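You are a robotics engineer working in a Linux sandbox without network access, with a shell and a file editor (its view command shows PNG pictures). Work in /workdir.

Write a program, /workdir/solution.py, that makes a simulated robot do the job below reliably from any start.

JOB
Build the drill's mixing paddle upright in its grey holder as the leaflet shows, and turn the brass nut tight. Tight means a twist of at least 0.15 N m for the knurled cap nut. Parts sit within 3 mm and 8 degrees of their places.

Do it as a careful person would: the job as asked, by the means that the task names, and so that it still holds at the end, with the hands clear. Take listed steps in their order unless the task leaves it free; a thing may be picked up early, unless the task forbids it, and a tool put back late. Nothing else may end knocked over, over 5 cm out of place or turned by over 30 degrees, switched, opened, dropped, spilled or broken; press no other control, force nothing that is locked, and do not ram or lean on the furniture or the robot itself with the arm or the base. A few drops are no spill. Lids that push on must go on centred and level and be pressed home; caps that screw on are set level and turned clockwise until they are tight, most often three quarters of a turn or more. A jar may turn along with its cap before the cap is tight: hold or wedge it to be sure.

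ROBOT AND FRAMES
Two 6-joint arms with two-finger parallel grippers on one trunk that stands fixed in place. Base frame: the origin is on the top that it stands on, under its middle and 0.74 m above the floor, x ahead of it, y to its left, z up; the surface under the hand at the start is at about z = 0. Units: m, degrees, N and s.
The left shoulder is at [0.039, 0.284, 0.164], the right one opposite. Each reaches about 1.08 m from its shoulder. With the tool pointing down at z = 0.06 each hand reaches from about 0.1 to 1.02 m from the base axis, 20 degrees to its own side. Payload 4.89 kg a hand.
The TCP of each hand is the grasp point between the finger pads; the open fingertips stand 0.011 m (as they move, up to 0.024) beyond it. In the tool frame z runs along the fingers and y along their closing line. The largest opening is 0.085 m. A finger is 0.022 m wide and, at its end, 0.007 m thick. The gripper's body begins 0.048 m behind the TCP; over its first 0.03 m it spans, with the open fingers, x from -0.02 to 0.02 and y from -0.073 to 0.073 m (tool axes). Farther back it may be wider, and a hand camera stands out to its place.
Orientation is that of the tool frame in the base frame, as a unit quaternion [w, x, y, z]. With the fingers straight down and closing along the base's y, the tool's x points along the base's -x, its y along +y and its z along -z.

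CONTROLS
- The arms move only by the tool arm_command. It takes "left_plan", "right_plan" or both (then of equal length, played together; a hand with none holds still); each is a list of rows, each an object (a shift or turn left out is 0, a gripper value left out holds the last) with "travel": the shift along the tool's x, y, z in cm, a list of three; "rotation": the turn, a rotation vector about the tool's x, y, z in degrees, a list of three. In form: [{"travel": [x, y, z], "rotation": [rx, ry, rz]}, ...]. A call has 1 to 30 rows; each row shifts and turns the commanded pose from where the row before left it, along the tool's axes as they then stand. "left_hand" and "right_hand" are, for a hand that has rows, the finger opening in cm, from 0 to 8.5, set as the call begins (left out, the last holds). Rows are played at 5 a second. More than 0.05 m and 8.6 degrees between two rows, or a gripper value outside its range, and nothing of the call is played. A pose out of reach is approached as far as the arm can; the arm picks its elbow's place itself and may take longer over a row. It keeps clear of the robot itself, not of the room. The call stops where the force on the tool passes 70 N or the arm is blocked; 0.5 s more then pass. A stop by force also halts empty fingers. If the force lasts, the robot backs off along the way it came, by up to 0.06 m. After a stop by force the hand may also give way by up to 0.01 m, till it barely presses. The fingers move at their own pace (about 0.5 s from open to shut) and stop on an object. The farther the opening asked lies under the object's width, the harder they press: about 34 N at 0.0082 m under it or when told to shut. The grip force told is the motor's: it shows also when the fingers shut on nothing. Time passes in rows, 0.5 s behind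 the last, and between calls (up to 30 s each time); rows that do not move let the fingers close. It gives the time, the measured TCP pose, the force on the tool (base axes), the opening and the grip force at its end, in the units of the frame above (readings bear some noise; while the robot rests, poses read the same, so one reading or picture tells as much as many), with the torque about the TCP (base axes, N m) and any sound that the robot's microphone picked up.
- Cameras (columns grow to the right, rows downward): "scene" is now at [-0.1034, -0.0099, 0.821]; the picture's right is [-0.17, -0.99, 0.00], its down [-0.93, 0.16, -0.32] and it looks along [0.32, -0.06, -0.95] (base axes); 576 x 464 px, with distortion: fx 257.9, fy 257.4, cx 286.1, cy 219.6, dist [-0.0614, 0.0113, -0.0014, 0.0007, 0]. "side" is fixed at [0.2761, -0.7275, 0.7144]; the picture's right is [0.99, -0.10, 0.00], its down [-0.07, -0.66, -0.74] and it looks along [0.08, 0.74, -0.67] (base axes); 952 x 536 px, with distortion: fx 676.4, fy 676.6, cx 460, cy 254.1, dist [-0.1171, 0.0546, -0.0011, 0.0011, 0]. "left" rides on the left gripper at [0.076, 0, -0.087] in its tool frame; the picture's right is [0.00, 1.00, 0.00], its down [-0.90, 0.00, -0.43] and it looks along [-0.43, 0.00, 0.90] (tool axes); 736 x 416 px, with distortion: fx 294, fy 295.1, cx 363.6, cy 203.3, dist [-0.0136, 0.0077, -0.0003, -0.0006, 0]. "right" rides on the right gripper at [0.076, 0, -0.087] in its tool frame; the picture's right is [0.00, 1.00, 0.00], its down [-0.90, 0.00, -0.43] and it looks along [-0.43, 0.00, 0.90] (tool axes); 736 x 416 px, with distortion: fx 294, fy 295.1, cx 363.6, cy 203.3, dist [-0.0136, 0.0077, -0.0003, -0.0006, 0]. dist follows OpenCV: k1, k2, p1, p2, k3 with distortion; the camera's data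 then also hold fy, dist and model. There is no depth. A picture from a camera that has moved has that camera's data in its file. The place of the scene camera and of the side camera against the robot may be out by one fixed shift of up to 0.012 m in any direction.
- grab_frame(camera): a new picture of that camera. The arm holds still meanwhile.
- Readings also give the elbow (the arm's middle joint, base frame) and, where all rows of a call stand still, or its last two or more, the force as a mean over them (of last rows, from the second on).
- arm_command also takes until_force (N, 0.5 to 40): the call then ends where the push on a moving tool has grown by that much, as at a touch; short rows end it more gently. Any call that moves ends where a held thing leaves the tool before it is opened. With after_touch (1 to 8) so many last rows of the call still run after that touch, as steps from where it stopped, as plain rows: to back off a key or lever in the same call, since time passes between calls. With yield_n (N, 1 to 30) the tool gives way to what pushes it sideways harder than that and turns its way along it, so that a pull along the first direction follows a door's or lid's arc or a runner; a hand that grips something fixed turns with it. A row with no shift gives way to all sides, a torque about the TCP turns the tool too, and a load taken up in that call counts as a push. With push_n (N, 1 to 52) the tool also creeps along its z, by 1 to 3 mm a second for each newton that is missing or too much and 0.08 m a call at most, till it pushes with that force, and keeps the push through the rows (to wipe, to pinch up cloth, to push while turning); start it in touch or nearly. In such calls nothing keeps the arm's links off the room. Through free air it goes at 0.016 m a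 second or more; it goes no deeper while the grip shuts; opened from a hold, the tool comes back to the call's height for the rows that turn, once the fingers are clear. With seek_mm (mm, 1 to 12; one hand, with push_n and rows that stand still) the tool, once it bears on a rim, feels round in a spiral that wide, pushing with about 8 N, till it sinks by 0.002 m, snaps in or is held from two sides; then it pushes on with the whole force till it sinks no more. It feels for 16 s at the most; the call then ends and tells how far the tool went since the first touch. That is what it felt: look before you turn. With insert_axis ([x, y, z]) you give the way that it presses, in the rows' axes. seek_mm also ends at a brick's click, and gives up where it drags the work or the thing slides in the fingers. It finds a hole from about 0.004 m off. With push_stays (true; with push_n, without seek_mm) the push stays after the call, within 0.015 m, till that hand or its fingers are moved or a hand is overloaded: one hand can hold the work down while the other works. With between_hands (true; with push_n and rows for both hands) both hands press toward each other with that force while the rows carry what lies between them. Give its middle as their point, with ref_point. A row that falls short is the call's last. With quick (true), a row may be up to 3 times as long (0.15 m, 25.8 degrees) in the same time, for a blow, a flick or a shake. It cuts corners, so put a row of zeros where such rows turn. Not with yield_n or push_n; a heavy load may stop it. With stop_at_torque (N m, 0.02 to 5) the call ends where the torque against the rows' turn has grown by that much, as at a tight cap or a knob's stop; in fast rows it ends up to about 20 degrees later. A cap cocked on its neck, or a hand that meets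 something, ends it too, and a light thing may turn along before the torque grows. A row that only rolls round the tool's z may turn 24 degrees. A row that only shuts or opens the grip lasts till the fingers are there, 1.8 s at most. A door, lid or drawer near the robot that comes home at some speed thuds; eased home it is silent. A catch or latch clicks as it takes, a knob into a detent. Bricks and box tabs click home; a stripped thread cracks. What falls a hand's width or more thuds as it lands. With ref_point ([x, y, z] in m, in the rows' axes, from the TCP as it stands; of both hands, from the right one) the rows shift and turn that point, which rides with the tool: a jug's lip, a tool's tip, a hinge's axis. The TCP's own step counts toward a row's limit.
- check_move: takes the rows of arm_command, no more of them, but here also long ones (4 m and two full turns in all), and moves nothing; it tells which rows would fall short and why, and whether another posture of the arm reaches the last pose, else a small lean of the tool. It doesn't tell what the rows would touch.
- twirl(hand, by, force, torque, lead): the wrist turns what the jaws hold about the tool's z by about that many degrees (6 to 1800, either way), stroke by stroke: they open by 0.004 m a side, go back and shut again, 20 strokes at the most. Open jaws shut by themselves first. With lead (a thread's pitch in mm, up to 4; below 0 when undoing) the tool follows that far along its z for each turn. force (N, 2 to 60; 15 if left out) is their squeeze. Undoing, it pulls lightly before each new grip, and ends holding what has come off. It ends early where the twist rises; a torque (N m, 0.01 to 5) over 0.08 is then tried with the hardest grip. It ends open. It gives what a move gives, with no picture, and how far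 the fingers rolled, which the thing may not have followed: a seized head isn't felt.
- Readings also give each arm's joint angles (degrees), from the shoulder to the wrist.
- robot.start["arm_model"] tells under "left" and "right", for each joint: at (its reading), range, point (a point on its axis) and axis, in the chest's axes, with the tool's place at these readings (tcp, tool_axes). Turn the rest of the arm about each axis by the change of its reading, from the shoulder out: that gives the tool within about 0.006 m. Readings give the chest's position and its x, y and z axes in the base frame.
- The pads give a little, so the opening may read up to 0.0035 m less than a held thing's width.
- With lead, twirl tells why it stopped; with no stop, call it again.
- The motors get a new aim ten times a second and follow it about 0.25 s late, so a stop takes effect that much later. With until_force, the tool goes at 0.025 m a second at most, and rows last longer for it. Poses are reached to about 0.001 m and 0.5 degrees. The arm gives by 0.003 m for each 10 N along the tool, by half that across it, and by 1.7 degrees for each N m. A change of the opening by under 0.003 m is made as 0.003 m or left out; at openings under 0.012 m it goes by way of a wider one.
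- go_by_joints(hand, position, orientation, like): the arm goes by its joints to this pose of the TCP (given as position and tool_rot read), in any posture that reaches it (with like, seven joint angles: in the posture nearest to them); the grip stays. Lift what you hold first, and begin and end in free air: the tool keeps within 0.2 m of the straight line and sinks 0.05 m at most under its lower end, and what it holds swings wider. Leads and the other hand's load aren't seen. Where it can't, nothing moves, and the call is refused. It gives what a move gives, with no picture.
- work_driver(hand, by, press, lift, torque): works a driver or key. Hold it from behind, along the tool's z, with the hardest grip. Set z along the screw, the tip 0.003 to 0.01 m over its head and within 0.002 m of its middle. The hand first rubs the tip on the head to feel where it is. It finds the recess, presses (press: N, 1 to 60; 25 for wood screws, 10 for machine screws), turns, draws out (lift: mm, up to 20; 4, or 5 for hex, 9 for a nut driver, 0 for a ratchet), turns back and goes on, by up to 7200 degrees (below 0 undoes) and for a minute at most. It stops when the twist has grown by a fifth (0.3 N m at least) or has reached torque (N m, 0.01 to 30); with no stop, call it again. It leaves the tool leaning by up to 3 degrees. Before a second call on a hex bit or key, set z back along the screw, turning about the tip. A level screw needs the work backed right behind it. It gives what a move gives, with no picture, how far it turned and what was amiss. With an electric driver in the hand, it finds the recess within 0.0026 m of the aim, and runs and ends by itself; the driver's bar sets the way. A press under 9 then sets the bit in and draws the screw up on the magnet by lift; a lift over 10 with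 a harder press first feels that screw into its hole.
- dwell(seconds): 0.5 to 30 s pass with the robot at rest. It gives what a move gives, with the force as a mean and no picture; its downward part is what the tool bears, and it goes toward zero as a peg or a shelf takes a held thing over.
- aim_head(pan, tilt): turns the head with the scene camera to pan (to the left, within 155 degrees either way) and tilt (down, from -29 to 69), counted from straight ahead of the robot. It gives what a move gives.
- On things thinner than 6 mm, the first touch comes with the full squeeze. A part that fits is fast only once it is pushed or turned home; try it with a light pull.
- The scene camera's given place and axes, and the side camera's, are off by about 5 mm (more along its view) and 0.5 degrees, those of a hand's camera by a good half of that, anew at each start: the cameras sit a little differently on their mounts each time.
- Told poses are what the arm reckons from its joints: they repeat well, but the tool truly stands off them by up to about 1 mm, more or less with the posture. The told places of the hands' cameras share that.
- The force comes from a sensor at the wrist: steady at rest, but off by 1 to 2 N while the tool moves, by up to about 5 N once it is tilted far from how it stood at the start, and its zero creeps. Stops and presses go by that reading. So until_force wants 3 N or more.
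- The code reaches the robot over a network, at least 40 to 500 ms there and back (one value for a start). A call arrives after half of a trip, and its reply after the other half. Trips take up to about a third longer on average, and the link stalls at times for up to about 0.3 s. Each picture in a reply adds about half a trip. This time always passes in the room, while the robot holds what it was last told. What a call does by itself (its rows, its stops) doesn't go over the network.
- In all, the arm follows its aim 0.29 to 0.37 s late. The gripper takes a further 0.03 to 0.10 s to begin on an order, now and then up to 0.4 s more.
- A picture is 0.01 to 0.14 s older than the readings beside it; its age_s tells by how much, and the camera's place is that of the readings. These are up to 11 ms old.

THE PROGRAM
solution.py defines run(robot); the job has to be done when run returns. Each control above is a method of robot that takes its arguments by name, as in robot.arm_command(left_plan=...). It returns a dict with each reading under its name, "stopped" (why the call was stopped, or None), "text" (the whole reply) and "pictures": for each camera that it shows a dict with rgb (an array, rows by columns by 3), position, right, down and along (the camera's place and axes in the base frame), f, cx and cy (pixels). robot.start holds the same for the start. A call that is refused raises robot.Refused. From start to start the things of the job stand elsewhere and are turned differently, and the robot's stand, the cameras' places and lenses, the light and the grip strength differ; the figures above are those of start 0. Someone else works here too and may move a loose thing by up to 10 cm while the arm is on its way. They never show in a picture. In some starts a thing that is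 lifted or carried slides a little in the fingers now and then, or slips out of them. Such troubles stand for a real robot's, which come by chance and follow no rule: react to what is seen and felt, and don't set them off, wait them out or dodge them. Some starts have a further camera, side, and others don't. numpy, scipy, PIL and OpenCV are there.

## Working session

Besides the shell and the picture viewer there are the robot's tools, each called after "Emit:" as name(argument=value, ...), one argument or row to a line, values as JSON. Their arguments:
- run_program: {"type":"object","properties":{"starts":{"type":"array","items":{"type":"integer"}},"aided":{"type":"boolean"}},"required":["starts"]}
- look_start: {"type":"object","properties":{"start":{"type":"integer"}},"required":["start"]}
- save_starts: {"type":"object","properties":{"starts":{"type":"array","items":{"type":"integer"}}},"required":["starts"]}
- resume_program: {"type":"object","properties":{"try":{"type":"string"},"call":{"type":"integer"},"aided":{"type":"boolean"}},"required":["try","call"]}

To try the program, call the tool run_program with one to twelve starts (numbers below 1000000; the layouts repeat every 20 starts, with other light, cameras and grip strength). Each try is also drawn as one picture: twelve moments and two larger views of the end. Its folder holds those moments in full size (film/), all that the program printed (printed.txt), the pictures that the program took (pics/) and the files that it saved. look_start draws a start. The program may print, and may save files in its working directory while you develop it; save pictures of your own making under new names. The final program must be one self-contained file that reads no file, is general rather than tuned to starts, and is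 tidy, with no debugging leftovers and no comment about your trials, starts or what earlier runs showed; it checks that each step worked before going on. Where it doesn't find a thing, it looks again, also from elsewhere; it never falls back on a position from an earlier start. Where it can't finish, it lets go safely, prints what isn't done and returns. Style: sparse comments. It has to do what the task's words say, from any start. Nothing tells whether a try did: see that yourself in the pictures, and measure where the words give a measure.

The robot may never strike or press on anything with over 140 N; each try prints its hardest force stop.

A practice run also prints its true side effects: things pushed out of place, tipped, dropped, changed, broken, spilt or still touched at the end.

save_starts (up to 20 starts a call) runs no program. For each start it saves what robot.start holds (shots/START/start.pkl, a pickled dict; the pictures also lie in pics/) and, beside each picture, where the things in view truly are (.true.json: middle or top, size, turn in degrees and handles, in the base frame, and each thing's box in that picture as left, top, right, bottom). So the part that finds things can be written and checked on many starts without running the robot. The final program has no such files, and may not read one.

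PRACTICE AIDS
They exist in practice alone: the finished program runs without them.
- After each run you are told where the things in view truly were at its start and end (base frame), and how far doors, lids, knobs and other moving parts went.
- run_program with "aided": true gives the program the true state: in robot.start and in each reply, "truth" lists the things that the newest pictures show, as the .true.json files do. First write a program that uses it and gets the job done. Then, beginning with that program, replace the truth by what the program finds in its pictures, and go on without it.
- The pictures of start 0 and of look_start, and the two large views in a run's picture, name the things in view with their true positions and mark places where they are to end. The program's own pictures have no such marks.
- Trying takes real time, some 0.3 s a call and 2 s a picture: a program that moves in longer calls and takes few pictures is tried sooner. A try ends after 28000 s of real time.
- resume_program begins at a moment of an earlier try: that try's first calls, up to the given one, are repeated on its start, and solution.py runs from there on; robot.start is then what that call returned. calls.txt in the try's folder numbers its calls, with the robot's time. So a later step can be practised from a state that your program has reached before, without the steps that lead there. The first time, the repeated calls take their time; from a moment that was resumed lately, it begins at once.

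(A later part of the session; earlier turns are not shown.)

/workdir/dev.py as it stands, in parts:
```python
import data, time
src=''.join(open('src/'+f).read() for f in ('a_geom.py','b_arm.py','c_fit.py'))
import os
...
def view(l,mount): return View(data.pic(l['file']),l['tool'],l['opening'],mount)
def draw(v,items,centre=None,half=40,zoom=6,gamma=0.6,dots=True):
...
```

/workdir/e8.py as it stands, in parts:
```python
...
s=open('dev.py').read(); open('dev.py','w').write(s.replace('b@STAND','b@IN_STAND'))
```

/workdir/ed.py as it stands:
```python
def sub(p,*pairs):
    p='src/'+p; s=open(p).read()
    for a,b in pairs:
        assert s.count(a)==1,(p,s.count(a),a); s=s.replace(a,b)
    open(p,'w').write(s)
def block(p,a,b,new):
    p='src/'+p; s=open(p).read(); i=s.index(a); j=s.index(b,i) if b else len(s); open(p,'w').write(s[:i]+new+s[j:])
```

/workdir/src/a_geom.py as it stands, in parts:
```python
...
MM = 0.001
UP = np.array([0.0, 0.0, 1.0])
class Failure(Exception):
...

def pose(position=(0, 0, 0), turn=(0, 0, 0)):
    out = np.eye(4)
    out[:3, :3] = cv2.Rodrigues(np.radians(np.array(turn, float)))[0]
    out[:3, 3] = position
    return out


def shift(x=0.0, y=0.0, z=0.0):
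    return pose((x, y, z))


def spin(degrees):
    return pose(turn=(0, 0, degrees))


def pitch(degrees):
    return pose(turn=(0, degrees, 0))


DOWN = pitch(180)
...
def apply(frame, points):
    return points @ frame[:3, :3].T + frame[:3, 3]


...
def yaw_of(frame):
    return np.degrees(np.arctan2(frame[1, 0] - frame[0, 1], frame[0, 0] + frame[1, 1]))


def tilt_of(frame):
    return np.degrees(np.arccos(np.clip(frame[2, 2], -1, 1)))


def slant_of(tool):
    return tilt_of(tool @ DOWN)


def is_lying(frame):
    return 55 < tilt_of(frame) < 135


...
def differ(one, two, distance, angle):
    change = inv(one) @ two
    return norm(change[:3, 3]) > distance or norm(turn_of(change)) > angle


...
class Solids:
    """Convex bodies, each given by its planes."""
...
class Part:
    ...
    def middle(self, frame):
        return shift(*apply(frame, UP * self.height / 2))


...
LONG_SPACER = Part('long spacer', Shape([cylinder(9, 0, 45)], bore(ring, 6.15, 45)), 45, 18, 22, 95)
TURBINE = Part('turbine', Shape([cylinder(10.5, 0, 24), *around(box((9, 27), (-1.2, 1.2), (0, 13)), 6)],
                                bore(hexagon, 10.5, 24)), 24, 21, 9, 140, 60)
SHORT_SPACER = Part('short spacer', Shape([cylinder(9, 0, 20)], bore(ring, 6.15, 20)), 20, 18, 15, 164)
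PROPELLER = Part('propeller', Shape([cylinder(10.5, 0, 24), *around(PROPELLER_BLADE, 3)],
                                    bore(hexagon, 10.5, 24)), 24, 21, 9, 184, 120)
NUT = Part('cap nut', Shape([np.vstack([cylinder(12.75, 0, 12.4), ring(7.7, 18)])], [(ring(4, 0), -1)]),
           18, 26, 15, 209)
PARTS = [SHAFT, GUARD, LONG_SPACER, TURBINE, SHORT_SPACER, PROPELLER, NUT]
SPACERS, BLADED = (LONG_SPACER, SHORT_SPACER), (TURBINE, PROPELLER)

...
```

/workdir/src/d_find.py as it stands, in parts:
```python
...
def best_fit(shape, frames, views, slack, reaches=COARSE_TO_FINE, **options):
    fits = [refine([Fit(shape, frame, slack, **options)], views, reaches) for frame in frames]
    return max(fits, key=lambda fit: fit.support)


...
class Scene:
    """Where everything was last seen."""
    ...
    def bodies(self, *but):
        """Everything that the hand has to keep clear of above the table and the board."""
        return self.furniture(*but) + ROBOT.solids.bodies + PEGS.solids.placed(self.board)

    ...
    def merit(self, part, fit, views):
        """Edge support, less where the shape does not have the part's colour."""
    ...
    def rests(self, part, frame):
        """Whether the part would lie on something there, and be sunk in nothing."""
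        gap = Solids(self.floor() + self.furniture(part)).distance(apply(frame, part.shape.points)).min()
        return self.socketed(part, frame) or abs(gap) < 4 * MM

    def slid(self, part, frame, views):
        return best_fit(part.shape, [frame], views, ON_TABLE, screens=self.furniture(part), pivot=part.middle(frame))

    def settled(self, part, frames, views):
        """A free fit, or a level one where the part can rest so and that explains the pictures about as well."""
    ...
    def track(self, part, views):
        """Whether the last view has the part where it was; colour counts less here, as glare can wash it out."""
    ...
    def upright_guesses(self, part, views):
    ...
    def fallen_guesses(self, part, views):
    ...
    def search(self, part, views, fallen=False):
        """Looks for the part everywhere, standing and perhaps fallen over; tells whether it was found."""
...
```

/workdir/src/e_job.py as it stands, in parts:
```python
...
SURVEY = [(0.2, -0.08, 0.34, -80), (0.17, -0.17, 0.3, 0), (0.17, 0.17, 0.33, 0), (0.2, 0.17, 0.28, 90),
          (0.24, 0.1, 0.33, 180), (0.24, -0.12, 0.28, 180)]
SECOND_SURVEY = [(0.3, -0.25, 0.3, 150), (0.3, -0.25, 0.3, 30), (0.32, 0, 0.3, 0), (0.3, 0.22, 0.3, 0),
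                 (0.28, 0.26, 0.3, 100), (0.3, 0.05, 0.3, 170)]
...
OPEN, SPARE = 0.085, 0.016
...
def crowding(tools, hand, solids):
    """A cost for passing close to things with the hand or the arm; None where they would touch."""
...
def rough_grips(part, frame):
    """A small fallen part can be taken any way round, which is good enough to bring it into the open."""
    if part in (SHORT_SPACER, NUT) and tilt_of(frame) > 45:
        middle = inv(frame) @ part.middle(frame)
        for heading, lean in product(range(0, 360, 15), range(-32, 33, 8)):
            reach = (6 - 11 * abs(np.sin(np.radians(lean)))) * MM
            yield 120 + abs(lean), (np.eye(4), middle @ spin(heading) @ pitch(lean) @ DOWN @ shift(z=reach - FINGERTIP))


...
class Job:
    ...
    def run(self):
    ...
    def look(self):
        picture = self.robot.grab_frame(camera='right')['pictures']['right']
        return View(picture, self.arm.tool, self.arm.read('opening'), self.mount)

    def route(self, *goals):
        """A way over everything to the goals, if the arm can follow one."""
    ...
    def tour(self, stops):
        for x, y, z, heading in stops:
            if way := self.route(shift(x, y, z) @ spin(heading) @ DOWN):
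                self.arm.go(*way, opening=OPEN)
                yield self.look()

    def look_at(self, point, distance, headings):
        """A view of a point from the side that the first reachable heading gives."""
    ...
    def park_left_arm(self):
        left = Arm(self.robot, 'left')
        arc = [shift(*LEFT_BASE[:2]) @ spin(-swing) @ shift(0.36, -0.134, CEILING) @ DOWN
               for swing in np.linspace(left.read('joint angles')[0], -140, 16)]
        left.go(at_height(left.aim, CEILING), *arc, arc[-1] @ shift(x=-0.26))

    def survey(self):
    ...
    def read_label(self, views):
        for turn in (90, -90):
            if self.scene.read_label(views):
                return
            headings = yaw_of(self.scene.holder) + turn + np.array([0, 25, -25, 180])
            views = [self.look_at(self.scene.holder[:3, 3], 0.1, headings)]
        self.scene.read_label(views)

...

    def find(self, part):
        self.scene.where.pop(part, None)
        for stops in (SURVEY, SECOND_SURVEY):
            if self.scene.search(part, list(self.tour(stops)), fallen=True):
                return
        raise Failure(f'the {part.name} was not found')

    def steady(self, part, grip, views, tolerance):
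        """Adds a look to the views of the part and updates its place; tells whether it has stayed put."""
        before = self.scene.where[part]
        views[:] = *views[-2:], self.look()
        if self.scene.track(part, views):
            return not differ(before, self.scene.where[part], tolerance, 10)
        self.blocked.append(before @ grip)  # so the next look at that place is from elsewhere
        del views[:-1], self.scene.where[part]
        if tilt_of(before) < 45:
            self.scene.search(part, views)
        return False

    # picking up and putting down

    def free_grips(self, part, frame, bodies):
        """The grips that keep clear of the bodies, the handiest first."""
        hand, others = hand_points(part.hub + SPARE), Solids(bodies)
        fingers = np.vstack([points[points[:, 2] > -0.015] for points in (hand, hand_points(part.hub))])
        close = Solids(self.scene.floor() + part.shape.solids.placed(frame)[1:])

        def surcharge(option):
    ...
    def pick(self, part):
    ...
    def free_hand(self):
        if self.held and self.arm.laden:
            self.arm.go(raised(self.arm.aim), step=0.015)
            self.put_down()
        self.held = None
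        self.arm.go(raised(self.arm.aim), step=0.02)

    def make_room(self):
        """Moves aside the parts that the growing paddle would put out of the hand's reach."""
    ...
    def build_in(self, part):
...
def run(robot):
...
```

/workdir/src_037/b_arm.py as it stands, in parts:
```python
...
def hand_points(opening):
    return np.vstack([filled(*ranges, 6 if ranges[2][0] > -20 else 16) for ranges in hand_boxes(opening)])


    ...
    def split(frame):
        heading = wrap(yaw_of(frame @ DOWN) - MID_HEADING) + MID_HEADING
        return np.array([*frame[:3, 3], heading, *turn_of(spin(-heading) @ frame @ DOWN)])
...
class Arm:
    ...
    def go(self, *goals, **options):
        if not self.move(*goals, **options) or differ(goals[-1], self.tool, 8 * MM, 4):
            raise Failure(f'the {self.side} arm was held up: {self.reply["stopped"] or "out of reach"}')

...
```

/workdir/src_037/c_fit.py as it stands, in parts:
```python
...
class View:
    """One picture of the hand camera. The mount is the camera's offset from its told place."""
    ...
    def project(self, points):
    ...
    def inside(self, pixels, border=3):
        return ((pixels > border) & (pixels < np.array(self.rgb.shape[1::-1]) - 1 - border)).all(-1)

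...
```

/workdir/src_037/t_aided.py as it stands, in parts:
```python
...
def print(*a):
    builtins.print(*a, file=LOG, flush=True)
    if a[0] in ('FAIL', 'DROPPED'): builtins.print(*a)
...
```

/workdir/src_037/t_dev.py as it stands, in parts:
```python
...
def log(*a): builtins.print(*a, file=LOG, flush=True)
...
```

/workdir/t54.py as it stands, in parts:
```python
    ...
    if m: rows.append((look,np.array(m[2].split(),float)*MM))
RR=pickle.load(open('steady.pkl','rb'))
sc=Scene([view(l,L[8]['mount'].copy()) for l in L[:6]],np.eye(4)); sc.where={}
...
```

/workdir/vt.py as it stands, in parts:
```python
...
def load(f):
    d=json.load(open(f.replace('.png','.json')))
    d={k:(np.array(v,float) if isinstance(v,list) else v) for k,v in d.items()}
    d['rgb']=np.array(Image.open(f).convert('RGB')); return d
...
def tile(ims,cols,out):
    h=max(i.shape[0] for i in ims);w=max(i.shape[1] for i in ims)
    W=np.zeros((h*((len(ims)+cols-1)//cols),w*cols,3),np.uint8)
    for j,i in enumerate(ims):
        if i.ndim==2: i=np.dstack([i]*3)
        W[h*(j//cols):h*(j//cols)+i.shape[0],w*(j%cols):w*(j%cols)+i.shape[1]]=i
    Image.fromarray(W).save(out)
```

```bash
cd /workdir && for k in 3 11; do echo == $k; grep -v "^   #\|margin" runs/038_start$k/log.txt | tail -n +7 | cut -c1-150; done; grep -v "^   #\|margin" runs/038_start7/log.txt | tail -n +7 | cut -c1-150
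```

```text
== 3
plan_pick == cap nut lean 40 z 28.1
track cap nut False c [  79.2 -106.5    9. ] yaw -0.0 tilt 0.0 | true c [  79. -106.    9.] yaw 99.0 tilt 0
search cap nut  False  | true c [  79. -106.    9.] yaw 99.0 tilt 0
search cap nut fallen True c [  79.5 -106.4    9. ] yaw -3.8 tilt 0.0 | true c [  79. -106.    9.] yaw 99.0 tilt 0
plan_pick == cap nut lean 40 z 28.1
track cap nut True c [  80.  -106.3    9. ] yaw -3.7 tilt 0.0 | true c [  79. -106.    9.] yaw 99.0 tilt 0
track cap nut True c [  78.8 -106.3    9. ] yaw -4.3 tilt 0.0 | true c [  79. -106.    9.] yaw 99.0 tilt 0
SIDE
plan_pick == cap nut lean 132 z -8.9
track cap nut True c [139.6 165.8  20.7] yaw -14.2 tilt 90.0 | true c [139. 166.  21.] yaw 75.0 tilt 90
track cap nut True c [138.9 166.4  20.7] yaw -15.9 tilt 90.0 | true c [139. 166.  21.] yaw 75.0 tilt 90
HEAD
search cap nut fallen True c [155.  162.8  17. ] yaw -136.3 tilt 180.0 | true c [155. 163.  17.] yaw 60.0 tilt 180
plan_pick == cap nut lean 132 z -8.5
track cap nut False c [155.  162.8  17. ] yaw -136.3 tilt 180.0 | true c [155. 163.  17.] yaw 60.0 tilt 180
search cap nut fallen True c [155. 163.  17.] yaw -90.8 tilt 180.0 | true c [155. 163.  17.] yaw 60.0 tilt 180
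plan_pick == cap nut lean 140 z -11.9
track cap nut False c [155. 163.  17.] yaw -90.8 tilt 180.0 | true c [155. 163.  17.] yaw 60.0 tilt 180
search cap nut fallen True c [155.  162.9  17. ] yaw -95.9 tilt 180.0 | true c [155. 163.  17.] yaw 60.0 tilt 180
plan_pick == cap nut lean 140 z -11.9
track cap nut False c [155.  162.9  17. ] yaw -95.9 tilt 180.0 | true c [155. 163.  17.] yaw 60.0 tilt 180
search cap nut fallen True c [155.  162.9  17. ] yaw -104.6 tilt 180.0 | true c [155. 163.  17.] yaw 60.0 tilt 180
plan_pick == cap nut lean 140 z -11.9
track cap nut False c [155.  162.9  17. ] yaw -104.6 tilt 180.0 | true c [155. 163.  17.] yaw 60.0 tilt 180
search cap nut fallen True c [154.9 162.9  17. ] yaw -99.1 tilt 180.0 | true c [155. 163.  17.] yaw 60.0 tilt 180
plan_pick == cap nut lean 132 z -8.5
track cap nut False c [154.9 162.9  17. ] yaw -99.1 tilt 180.0 | true c [155. 163.  17.] yaw 60.0 tilt 180
search cap nut fallen True c [154.9 162.9  17. ] yaw -75.6 tilt 180.0 | true c [155. 163.  17.] yaw 60.0 tilt 180
plan_pick == cap nut lean 132 z -8.5
track cap nut True c [154.7 163.6  17. ] yaw -76.2 tilt 180.0 | true c [155. 163.  17.] yaw 60.0 tilt 180
track cap nut True c [155.3 163.3  17. ] yaw -80.9 tilt 180.0 | true c [155. 163.  17.] yaw 60.0 tilt 180
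PRINT lean 132 -> tilt 90
plan_pick == cap nut lean 48 z 26.9
track cap nut True c [177.7 147.3  20.7] yaw -142.6 tilt 90.0 | true c [177. 147.  21.] yaw -14.0 tilt 90
track cap nut True c [177.3 146.3  20.7] yaw -142.2 tilt 90.0 | true c [177. 147.  21.] yaw -14.0 tilt 90
PRINT lean 48 -> tilt 0
plan_pick == cap nut lean 8 z 27.8
track cap nut True c [151.9 166.3  17. ] yaw -130.2 tilt 0.0 | true c [152. 166.  17.] yaw -4.0 tilt 0
track cap nut True c [151.8 166.2  17. ] yaw -129.8 tilt 0.0 | true c [152. 166.  17.] yaw -4.0 tilt 0
PRINT lean 8 -> tilt 0
PRINT The paddle is built and its nut is tight.
== 11
plan_pick == cap nut lean 40 z 28.1
track cap nut True c [  79.  -155.7    9. ] yaw 0.9 tilt 0.0 | true c [  81. -156.    9.] yaw -43.0 tilt 0
track cap nut True c [  79.2 -156.     9. ] yaw 1.8 tilt 0.0 | true c [  81. -156.    9.] yaw -43.0 tilt 0
SIDE
plan_pick == cap nut lean 132 z -8.9
track cap nut True c [146.5 167.2  20.7] yaw -173.3 tilt 90.0 | true c [147. 167.  21.] yaw 76.0 tilt 90
track cap nut True c [146.6 167.2  20.7] yaw -174.6 tilt 90.0 | true c [147. 167.  21.] yaw 76.0 tilt 90
HEAD
search cap nut fallen True c [126.3 259.7   9. ] yaw -83.8 tilt 180.0 | true c [127. 259.   9.] yaw 26.0 tilt 180
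plan_pick == cap nut lean 132 z -8.5
track cap nut False c [126.3 259.7   9. ] yaw -83.8 tilt 180.0 | true c [127. 259.   9.] yaw 26.0 tilt 180
search cap nut fallen True c [126.3 259.7   9. ] yaw -146.6 tilt 180.0 | true c [127. 259.   9.] yaw 26.0 tilt 180
plan_pick == cap nut lean 140 z -11.9
track cap nut False c [126.3 259.7   9. ] yaw -146.6 tilt 180.0 | true c [127. 259.   9.] yaw 26.0 tilt 180
search cap nut fallen True c [126.2 259.6   9. ] yaw 176.7 tilt 180.0 | true c [127. 259.   9.] yaw 26.0 tilt 180
plan_pick == cap nut lean 140 z -11.9
track cap nut False c [126.2 259.6   9. ] yaw 176.7 tilt 180.0 | true c [127. 259.   9.] yaw 26.0 tilt 180
search cap nut fallen True c [126.2 259.8   9. ] yaw 171.4 tilt 180.0 | true c [127. 259.   9.] yaw 26.0 tilt 180
plan_pick == cap nut lean 132 z -8.5
track cap nut True c [127.5 259.    9. ] yaw -175.3 tilt 180.0 | true c [127. 259.   9.] yaw 26.0 tilt 180
track cap nut True c [126.8 259.    9. ] yaw 170.6 tilt 180.0 | true c [127. 259.   9.] yaw 26.0 tilt 180
PRINT lean 132 -> tilt 90
plan_pick == cap nut lean 48 z 26.9
track cap nut True c [141.  263.9  12.7] yaw 35.2 tilt 90.0 | true c [141. 263.  13.] yaw 105.0 tilt 90
track cap nut True c [140.2 263.3  12.7] yaw 33.9 tilt 90.0 | true c [141. 263.  13.] yaw 105.0 tilt 90
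PRINT fail the right arm was held up: stopped in row 3 (right hand): the held thing left the tool; the commanded pose is now the measured one
search cap nut fallen False  | true c [136. 262.  13.] yaw 86.0 tilt 90
search cap nut fallen True c [132.9 261.   11.4] yaw 31.8 tilt 63.7 | true c [136. 262.  13.] yaw 86.0 tilt 90
plan_pick == cap nut lean 56 z 25.3
track cap nut False c [132.9 261.   11.4] yaw 31.8 tilt 63.7 | true c [136. 262.  13.] yaw 86.0 tilt 90
search cap nut fallen False  | true c [136. 262.  13.] yaw 86.0 tilt 90
search cap nut fallen True c [132.6 262.4  12.3] yaw 3.8 tilt 27.2 | true c [136. 262.  13.] yaw 86.0 tilt 90
plan_pick == cap nut lean 8 z 27.8
track cap nut True c [133.6 262.5   9. ] yaw 4.4 tilt 0.0 | true c [136. 262.  13.] yaw 86.0 tilt 90
plan_pick == cap nut lean 0 z 26.5
track cap nut True c [133.8 262.5   9. ] yaw 2.2 tilt 0.0 | true c [136. 262.  13.] yaw 86.0 tilt 90
track cap nut False c [133.8 262.5   9. ] yaw 2.2 tilt 0.0 | true c [136. 262.  13.] yaw 86.0 tilt 90
search cap nut  False  | true c [136. 262.  13.] yaw 86.0 tilt 90
search cap nut fallen False  | true c [136. 262.  13.] yaw 86.0 tilt 90
search cap nut fallen True c [131.1 263.7   7.8] yaw -69.9 tilt 155.4 | true c [136. 262.  13.] yaw 86.0 tilt 90
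plan_pick == cap nut lean 140 z -11.9
track cap nut True c [132.3 262.7   7.8] yaw -58.1 tilt 155.4 | true c [136. 262.  13.] yaw 86.0 tilt 90
plan_pick == cap nut lean 140 z -11.9
track cap nut True c [132.2 262.6   7.8] yaw -50.8 tilt 155.4 | true c [136. 262.  13.] yaw 86.0 tilt 90
track cap nut False c [132.2 262.6   7.8] yaw -50.8 tilt 155.4 | true c [136. 262.  13.] yaw 86.0 tilt 90
search cap nut fallen False  | true c [136. 262.  13.] yaw 86.0 tilt 90
search cap nut fallen True c [131.7 261.2  11.7] yaw 3.9 tilt 49.9 | true c [136. 262.  13.] yaw 86.0 tilt 90
plan_pick == cap nut lean 40 z 28.1
track cap nut False c [131.7 261.2  11.7] yaw 3.9 tilt 49.9 | true c [136. 262.  13.] yaw 86.0 tilt 90
search cap nut fallen False  | true c [136. 262.  13.] yaw 86.0 tilt 90
search cap nut fallen True c [134.9 262.3  12.7] yaw 91.2 tilt 90.0 | true c [136. 262.  13.] yaw 86.0 tilt 90
plan_pick == cap nut lean 48 z 26.9
track cap nut True c [136.2 262.5  12.7] yaw 85.8 tilt 90.0 | true c [136. 262.  13.] yaw 86.0 tilt 90
track cap nut True c [135.5 262.4  12.7] yaw 85.0 tilt 90.0 | true c [136. 262.  13.] yaw 86.0 tilt 90
PRINT fail the right arm was held up: stopped in row 5 (right hand): the held thing left the tool; the commanded pose is now the measured one
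search cap nut fallen True c [153.  260.9   9. ] yaw 4.6 tilt 0.0 | true c [154. 260.   9.] yaw 159.0 tilt 0
plan_pick == cap nut lean 0 z 26.5
track cap nut True c [152.9 259.2   9. ] yaw 4.9 tilt 0.0 | true c [154. 260.   9.] yaw 159.0 tilt 0
track cap nut True c [153.2 259.7   9. ] yaw 3.7 tilt 0.0 | true c [154. 260.   9.] yaw 159.0 tilt 0
PRINT lean 0 -> tilt 0
PRINT The paddle is built and its nut is tight.
plan_pick == cap nut lean 40 z 28.1
track cap nut True c [168.  102.8  17. ] yaw -5.9 tilt 0.0 | true c [168. 101.  17.] yaw -58.0 tilt 0
track cap nut True c [168.2 101.2  17. ] yaw -6.4 tilt 0.0 | true c [168. 101.  17.] yaw -58.0 tilt 0
SIDE
plan_pick == cap nut lean 92 z 3.2
track cap nut True c [117.8  89.   20.7] yaw -132.3 tilt 90.0 | true c [118.  88.  21.] yaw 60.0 tilt 90
track cap nut False c [117.8  89.   20.7] yaw -132.3 tilt 90.0 | true c [196. 125.  22.] yaw -141.0 tilt 97
search cap nut fallen True c [195.4 124.4  20.7] yaw 161.3 tilt 90.0 | true c [195. 123.  21.] yaw 160.0 tilt 90
plan_pick FAILED the cap nut cannot be reached
PRINT Stopped: the cap nut cannot be reached. Not done: shaft, splash guard, long spacer, turbine, short spacer, propeller, cap nut, tightening the nu
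```

```bash
cd /workdir && grep -n "look\|search" runs/038_start11/log.txt | awk '/look/{l=$NF} /search cap nut fallen/{print l, $0}' | cut -c1-140 | tail -12; cat > t55.py <<'E'
from dev import *
import sys
d='runs/038_start11'; L=data.run(d); m=L[8]['mount']
sc=Scene([view(l,np.eye(4)) for l in L[:6]],np.eye(4)); del sc.where[NUT]
ims=[]
for last in map(int,sys.argv[1:]):
    V=[view(l,m) for l in L[last-5:last+1]]
    t=pose((0.136,0.2622,0.01275),(0,0,86))@pitch(90)@shift(z=-0.009)
    ims+= [draw(v,[(NUT.shape,t)],centre=(0.136,0.262,0.013),half=24,zoom=4,gamma=0.9) for v in V]
    f=sc.slid(NUT,t,V); print('true fit',f.support,sc.merit(NUT,f,V),apply(f.frame,UP*0.009)*1e3)
    for frames in chain(sc.upright_guesses(NUT,V),sc.fallen_guesses(NUT,V)):
        f=sc.settled(NUT,frames,V); print([round(tilt_of(x)) for x in frames],apply(frames[0],UP*0.009)*1e3,'->',apply(f.frame,UP*0.009)*1e3,round(tilt_of(f.frame)),'%.2f %.2f'%(f.support,sc.merit(NUT,f,V)),sc.rests(NUT,f.frame))
tile(ims,6,'v/a.png')
E
```

```text
36 130:search cap nut fallen True c [126.2 259.8   9. ] yaw 171.4 tilt 180.0 | true c [127. 259.   9.] yaw 26.0 tilt 180
46 176:search cap nut fallen False  | true c [136. 262.  13.] yaw 86.0 tilt 90
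52 189:search cap nut fallen True c [132.9 261.   11.4] yaw 31.8 tilt 63.7 | true c [136. 262.  13.] yaw 86.0 tilt 90
59 206:search cap nut fallen False  | true c [136. 262.  13.] yaw 86.0 tilt 90
65 219:search cap nut fallen True c [132.6 262.4  12.3] yaw 3.8 tilt 27.2 | true c [136. 262.  13.] yaw 86.0 tilt 90
74 245:search cap nut fallen False  | true c [136. 262.  13.] yaw 86.0 tilt 90
80 258:search cap nut fallen True c [131.1 263.7   7.8] yaw -69.9 tilt 155.4 | true c [136. 262.  13.] yaw 86.0 tilt 90
89 282:search cap nut fallen False  | true c [136. 262.  13.] yaw 86.0 tilt 90
95 295:search cap nut fallen True c [131.7 261.2  11.7] yaw 3.9 tilt 49.9 | true c [136. 262.  13.] yaw 86.0 tilt 90
102 312:search cap nut fallen False  | true c [136. 262.  13.] yaw 86.0 tilt 90
108 325:search cap nut fallen True c [134.9 262.3  12.7] yaw 91.2 tilt 90.0 | true c [136. 262.  13.] yaw 86.0 tilt 90
116 351:search cap nut fallen True c [153.  260.9   9. ] yaw 4.6 tilt 0.0 | true c [154. 260.   9.] yaw 159.0 tilt 0
```

```bash
cd /workdir && python3 t55.py 46 52 65
```

```text
Traceback (most recent call last):
  File "/workdir/t55.py", line 4, in <module>
    sc=Scene([view(l,np.eye(4)) for l in L[:6]],np.eye(4)); del sc.where[NUT]
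  File "<string>", line 667, in __init__
dev.Failure: the board, the leaflet or the holder was not found
```

View /workdir/v/a.png

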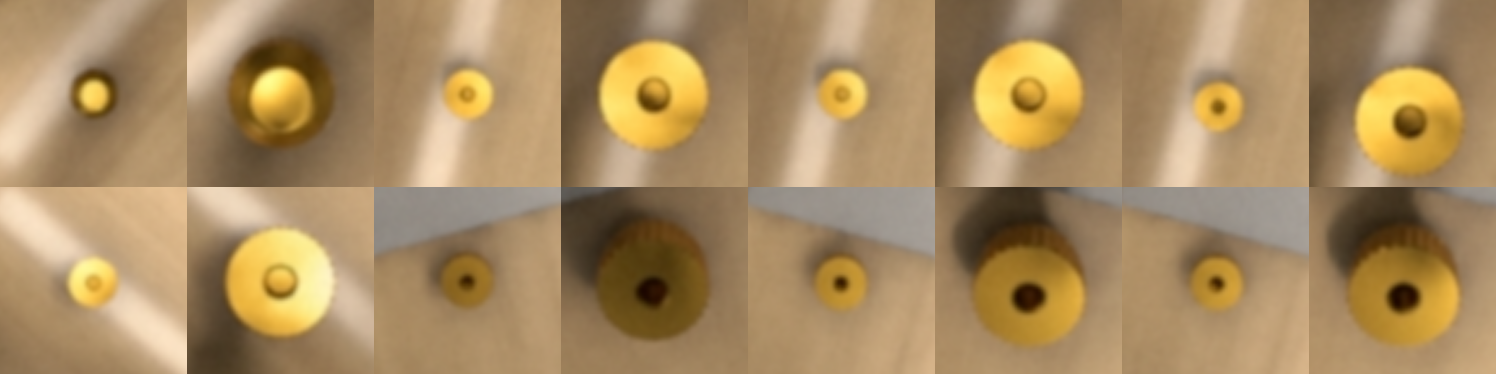

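```bash
cd /workdir && sed -i 's/^sc=Scene(.*del sc.where\[NUT\]/m0=np.eye(4); sc=Scene([view(l,m0) for l in L[:6]],m0); del sc.where[NUT]/' t55.py && python3 t55.py 46 52 65
```

```text
true fit 0.2878393485076306 0.2878393485076306 [138.04 260.56  12.75]
[0] [135.  261.5   9. ] -> [132.43 264.64   9.  ] 0 0.36 0.36 True
[0, 0] [275. 180.   9.] -> [274.83 181.25   8.95] 10 0.19 0.03 True
[0] [254. 236.   9.] -> [253.05 235.81   9.  ] 0 0.12 0.01 True
[0] [225.5 239.    9. ] -> [224.26 237.29   9.  ] 0 0.12 0.01 True
[0] [272.5 217.5   9. ] -> [271.22 219.05   8.99] 23 0.12 0.00 False
[0] [136.5 247.5   9. ] -> [137.94 254.     9.  ] 180 0.25 0.22 True
[23, 23, 0, 23, 23, 45] [136. 261.  17.] -> [132.83 264.21   9.  ] 0 0.35 0.35 True
[158, 180, 158, 158, 158, 158] [137.5 261.   17. ] -> [132.15 263.75  10.91] 153 0.42 0.42 True
[23, 23, 23, 0, 23, 45] [137.  253.5  23. ] -> [136.41 259.9   21.22] 27 0.37 0.37 False
[158, 158, 180, 158, 158, 112] [138.5 253.5  23. ] -> [136.9  258.35   9.  ] 180 0.33 0.33 True
[45, 45, 23, 45, 45, 23] [126.  244.5  93. ] -> [130.3  245.33  93.91] 36 0.24 0.06 False
[112, 135, 158, 112, 135, 135] [130.5 241.5 100. ] -> [130.3  241.35  98.56] 105 0.21 0.06 False
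true fit 0.34077376936187215 0.34077376936187215 [132.91 263.65  12.75]
[0] [133.5 263.5   9. ] -> [133.15 262.14   9.  ] 180 0.42 0.42 True
[0] [ -57.  -234.5    9. ] -> [ -65.47 -239.24    9.  ] 180 0.21 0.21 True
[0] [139.5 249.5   9. ] -> [135.78 260.78   9.  ] 180 0.33 0.33 True
[0] [233.5 240.    9. ] -> [234.47 240.24  10.81] 34 0.13 0.01 True
[0] [274.5 214.    9. ] -> [271.46 216.36  11.24] 24 0.09 0.00 True
[0] [277.5 185.5   9. ] -> [275.9  185.87   7.49] 10 0.16 0.02 True
[0, 45, 45, 23, 90, 90] [134.5 261.   17. ] -> [132.93 261.03  11.37] 64 0.50 0.50 True
[180, 158, 135, 158, 158, 158] [134.5 262.5  10. ] -> [133.08 262.15   9.  ] 180 0.41 0.41 True
[45, 45, 68, 45, 68, 45] [  25.5 -240.5   93. ] -> [  25.74 -227.11   92.3 ] 42 0.51 0.47 False
[112, 135, 112, 135, 135, 112] [  25.5 -242.    93. ] -> [  23.9  -240.41   94.6 ] 108 0.54 0.54 False
[45, 68, 45, 45, 45, 68] [  -0.5 -233.5   73. ] -> [   1.69 -236.24   70.34] 44 0.50 0.50 False
[112, 135, 135, 135, 135, 112] [  -0.5 -238.    73. ] -> [   0.47 -238.07   72.88] 108 0.53 0.53 False
true fit 0.3247152884730145 0.3247152884730145 [133.61 262.74  12.75]
[0] [135. 262.   9.] -> [134.61 261.4    9.  ] 180 0.39 0.39 True
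[0] [ -55.5 -236.     9. ] -> [ -62.67 -243.99    9.  ] 180 0.22 0.22 True
[0] [139.5 249.5   9. ] -> [134.73 261.33   9.  ] 180 0.38 0.38 True
[0] [236.  240.5   9. ] -> [235.61 240.29  10.88] 34 0.13 0.01 True
[0] [256. 236.   9.] -> [254.71 236.02  10.75] 35 0.14 0.01 True
[0, 0] [198. 210.   9.] -> [198.82 209.34   9.83] 34 0.17 0.00 False
[90, 45, 23, 68, 45, 45] [134.5 259.5  10. ] -> [132.65 262.44  12.27] 27 0.49 0.49 True
[158, 180, 158, 158, 158, 157] [134.5 261.   10. ] -> [131.6  263.55   7.27] 161 0.52 0.52 True
[45, 45, 45, 68, 68, 68] [  25.5 -240.5   93. ] -> [  26.06 -239.18   91.81] 45 0.53 0.53 False
[112, 135, 135, 135, 135, 112] [  25.5 -240.5   93. ] -> [  34.6  -241.74  103.27] 109 0.38 0.38 False
[68, 45, 45, 45, 68, 90] [  -9.5 -244.5   63. ] -> [   1.56 -236.66   69.09] 45 0.55 0.55 False
[112, 112, 135, 135, 135, 135] [  -5. -240.   63.] -> [  -4.49 -237.97   67.08] 108 0.29 0.29 False
```

View /workdir/v/a.png

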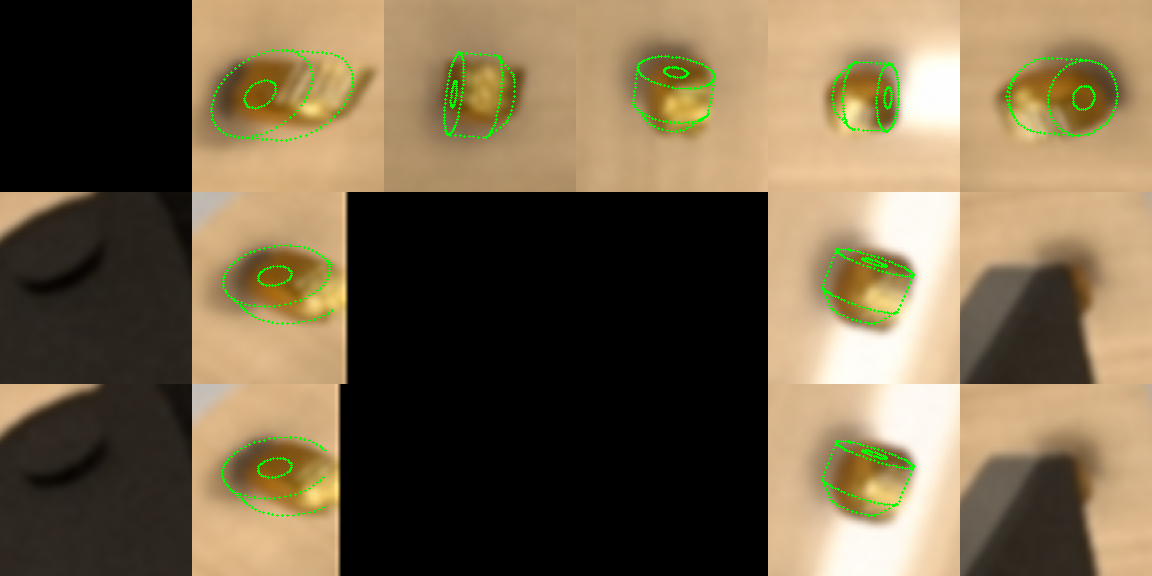

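```bash
cd /workdir && cat > t56.py <<'E'
from dev import *
import re
ims=[];ims2=[]
for d in ('runs/038_start3','runs/038_start11','runs/038_start7'):
    L=data.run(d); look=None
    for l in open(d+'/log.txt'):
        m=re.match(r'   #\d+ look (\d+)',l)
        if m: look=int(m[1])
        m=re.match(r'track cap nut True c \[(.*?)\] yaw (\S+) tilt 90.0 \| true c \[(.*?)\] yaw (\S+) tilt 90',l)
        if m and L[look]['tool'][2,3]<0.15:
            c=np.array(m[1].split(),float)*MM; v=view(L[look],L[look]['mount'])
            fr=[pose(c,(0,0,y))@pitch(90)@shift(z=-0.009) for y in range(0,360,15)]
            f=best_fit(NUT.shape,fr,[v],(2,2,0.02,0.02,0.02,10),pivot=shift(*c))
            print(d,look,f.support,L[look]['mount'][:3,3]*1e3)
            ims.append(draw(v,[],centre=c,half=40,zoom=3.1,gamma=0.9)); ims2.append(draw(v,[(NUT.shape,f.frame)],centre=c,half=40,zoom=3.1,gamma=0.9))
tile(ims+ims2,len(ims),'v/a.png')
E
python3 t56.py
```

```text
runs/038_start3 16 0.5364064082448353 [ 0.45 -4.26 -3.26]
runs/038_start3 61 0.544606080503278 [ 0.45 -4.26 -3.26]
runs/038_start11 9 0.5031818296475407 [ 2.92 -0.74 -2.88]
runs/038_start11 40 0.5055638368653984 [ 2.92 -0.74 -2.88]
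runs/038_start11 110 0.5372985415799919 [ 2.92 -0.74 -2.88]
```

View /workdir/v/a.png

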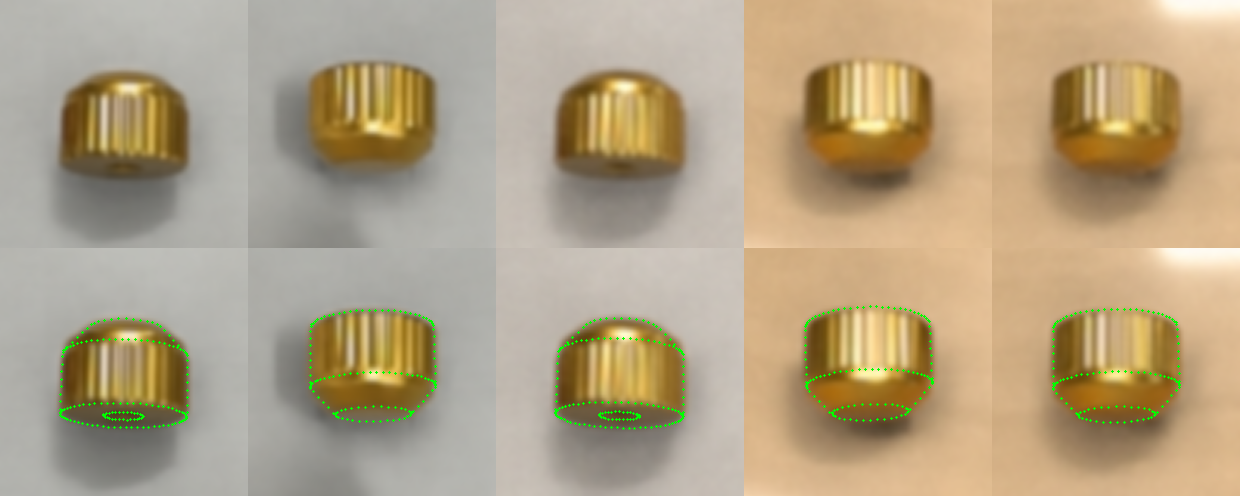

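```bash
cd /workdir && python3 - <<'E'
from ed import *
block('e_job.py','    def look_at(self','    def park_left_arm','''    def look_at(self, point, distance, heading, z=0.275):
        """A view of a point from the free and reachable heading that is nearest to the given one."""
        hand, solids = hand_points(OPEN), Solids(self.scene.bodies())
        for turn in (0, 25, -25, 50, -50, 90, -90, 140, -140, 180):
            tool = shift(*point[:2], z) @ spin(heading + turn) @ DOWN @ shift(x=distance)
            if crowding([tool], hand, solids) == 0 and (way := self.route(tool)):
                self.arm.go(*way, opening=OPEN)
                return self.look()
        raise Failure('no place to look from')

    def look_at_stack(self, turn=0):
        return self.look_at(self.scene.holder[:3, 3], 0.05, yaw_of(self.arm.aim @ DOWN) + turn)

''')
E
grep -n "look_at" src/e_job.py; git -C /workdir status 2>/dev/null | head -1
```

```text
143:    def look_at(self, point, distance, heading, z=0.275):
153:    def look_at_stack(self, turn=0):
154:        return self.look_at(self.scene.holder[:3, 3], 0.05, yaw_of(self.arm.aim @ DOWN) + turn)
177:            views = [self.look_at(self.scene.holder[:3, 3], 0.1, headings)]
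447:            views = [self.look_at_stack(turn)]
485:        views, twists = [self.look_at_stack(), self.look_at_stack(80)], []
```

```bash
cd /workdir && python3 - <<'E'
from ed import *
block('e_job.py','    def look_at(self','    def park_left_arm','''    def look_at(self, point, distance, heading, turns=(0, 40, -40, 90, -90, 140, -140, 180), z=0.275):
        """A view of a point from the heading, or from the first turn away from it that is free and in reach."""
        hand, solids = hand_points(OPEN), Solids(self.scene.bodies())
        for turn in turns:
            tool = shift(*point[:2], z) @ spin(heading + turn) @ DOWN @ shift(x=distance)
            if crowding([tool], hand, solids) == 0 and (way := self.route(tool)):
                self.arm.go(*way, opening=OPEN)
                return self.look()
        raise Failure('no place to look from')

    def look_at_stack(self, turn=0):
        return self.look_at(self.scene.holder[:3, 3], 0.05, yaw_of(self.arm.aim @ DOWN) + turn)

''')
sub('e_job.py',
("""            headings = yaw_of(self.scene.holder) + turn + np.array([0, 25, -25, 180])
            views = [self.look_at(self.scene.holder[:3, 3], 0.1, headings)]
""","""            views = [self.look_at(self.scene.holder[:3, 3], 0.1, yaw_of(self.scene.holder) + turn, (0, 25, -25, 180))]
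"""))
block('e_job.py','    def find(self','    # picking up','''    def find(self, part):
        scene = self.scene
        scene.where.pop(part, None)
        if not any(scene.search(part, list(self.tour(stops)), fallen=True) for stops in (SURVEY, SECOND_SURVEY)):
            raise Failure(f'the {part.name} was not found')
        if part in SMALL:  # how it lies shows only from close by
            spot, views = part.middle(scene.where[part])[:3, 3], []
            with suppress(Failure):
                for turn in (0, -90):
                    views.append(self.look_at(spot, 0.02, yaw_of(self.arm.aim @ DOWN) + turn, z=spot[2] + 0.09))
                scene.search(part, views, fallen=True)

    def steady(self, part, grip, views, tolerance):
        """Adds a look to the views of the part and updates its place; tells whether it has stayed put."""
        before, view = self.scene.where[part], self.look()
        if not view.inside(view.project(part.middle(before)[:3, 3]), 10):
            return True
        views[:] = *views[-2:], view
        if self.scene.track(part, views):
            return not differ(before, self.scene.where[part], tolerance, 10)
        self.blocked.append(before @ grip)  # so the next look at that place is from elsewhere
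        del views[:-1], self.scene.where[part]
        if tilt_of(before) < 45:
            self.scene.search(part, views)
        return False

''')
sub('e_job.py',("if part in (SHORT_SPACER, NUT) and tilt_of(frame) > 45:","if part in SMALL and tilt_of(frame) > 45:"))
sub('a_geom.py',("SPACERS, BLADED = (LONG_SPACER, SHORT_SPACER), (TURBINE, PROPELLER)","SPACERS, BLADED, SMALL = (LONG_SPACER, SHORT_SPACER), (TURBINE, PROPELLER), (SHORT_SPACER, NUT)"))
E
cat > t57.py <<'E'
# how often is the part's middle outside the picture in recorded steady looks?
from dev import *
import pickle, collections
BY={p.name:p for p in PARTS}; C=collections.Counter(); worst=collections.defaultdict(list)
for r in pickle.load(open('steady.pkl','rb')):
    p=BY[r['part']]; d=data.json.load(open(r['look']['file'].replace('.png','.json'))); d['rgb']=np.zeros((416,736,3)); 
    v=View.__new__(View); v.told=np.eye(4); v.told[:3]=np.array([d[k] for k in ('right','down','along','position')]).T; v.mount=r['mount']; v.focal=np.array([d['f'],d['fy']]); v.centre=np.array([d['cx'],d['cy']]); v.distortion=d['dist']; v.rgb=d['rgb']
    px=v.project(p.middle(r['frame'])[:3,3]); C[p.name,bool(v.inside(px,10)),r['ok']]+=1; worst[p.name].append(round(415-px[1]))
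print(C); print({k:sorted(v)[:8] for k,v in worst.items()})
E
python3 t57.py
```

```text
Counter({('cap nut', True, True): 326, ('long spacer', True, True): 205, ('short spacer', True, True): 183, ('shaft', True, True): 182, ('propeller', True, True): 175, ('turbine', True, True): 146, ('splash guard', True, True): 133, ('cap nut', True, False): 79, ('propeller', True, False): 6, ('short spacer', True, False): 5, ('cap nut', False, True): 5, ('turbine', True, False): 4, ('long spacer', False, True): 4, ('splash guard', True, False): 1, ('shaft', True, False): 1, ('cap nut', False, False): 1, ('short spacer', False, False): 1, ('splash guard', False, True): 1})
{'shaft': [249, 249, 249, 250, 250, 251, 251, 251], 'splash guard': [70, 108, 108, 141, 150, 165, 204, 207], 'long spacer': [139, 143, 145, 169, 209, 210, 211, 212], 'short spacer': [182, 197, 200, 201, 202, 202, 203, 203], 'propeller': [143, 167, 168, 173, 179, 212, 212, 214], 'cap nut': [160, 160, 160, 160, 161, 183, 184, 184], 'turbine': [86, 148, 203, 207, 211, 212, 212, 214]}
```

```bash
cd /workdir && cat > src/t_flip.py <<'E'

def flip_run(s):
    global grips, stances, rough_grips
    s.park_left_arm(); s.survey(); s.make_room()
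    for part in PARTS[:6]: s.build_in(part)
    g0, s0, r0 = grips, stances, rough_grips
    try:
        s.pick(NUT); s.free_hand()
        rough_grips = lambda part, frame: ()
        grips = lambda part, frame: ((c, (e, g)) for c, (e, g) in g0(part, frame) if slant_of(g) > 39 and g[2, 3] < 0.03)
        stances = lambda part, grip: ((c, f) for c, f in s0(part, grip) if is_lying(f))
        s.pick(NUT); s.free_hand(); log('SIDE')
        grips = lambda part, frame: ((c, (e, part.flip @ g)) for c, (e, g) in g0(part, frame @ part.flip))
        stances = lambda part, grip: ((c, f) for c, f in s0(part, grip) if tilt_of(f) > 170)
        s.pick(NUT); s.free_hand(); log('HEAD')
    except Failure as e: log('SETUP', e); s.free_hand()
    grips, stances, rough_grips = g0, s0, r0
    s.scene.where.pop(NUT, None); del s.blocked[:]
    s.build_in(NUT)
Job.run = flip_run
E
./mk.sh src/t_dev.py src/t_flip.py; awk 'length>120' src/[a-e]_*.py
```

```text
1473 solution.py
```

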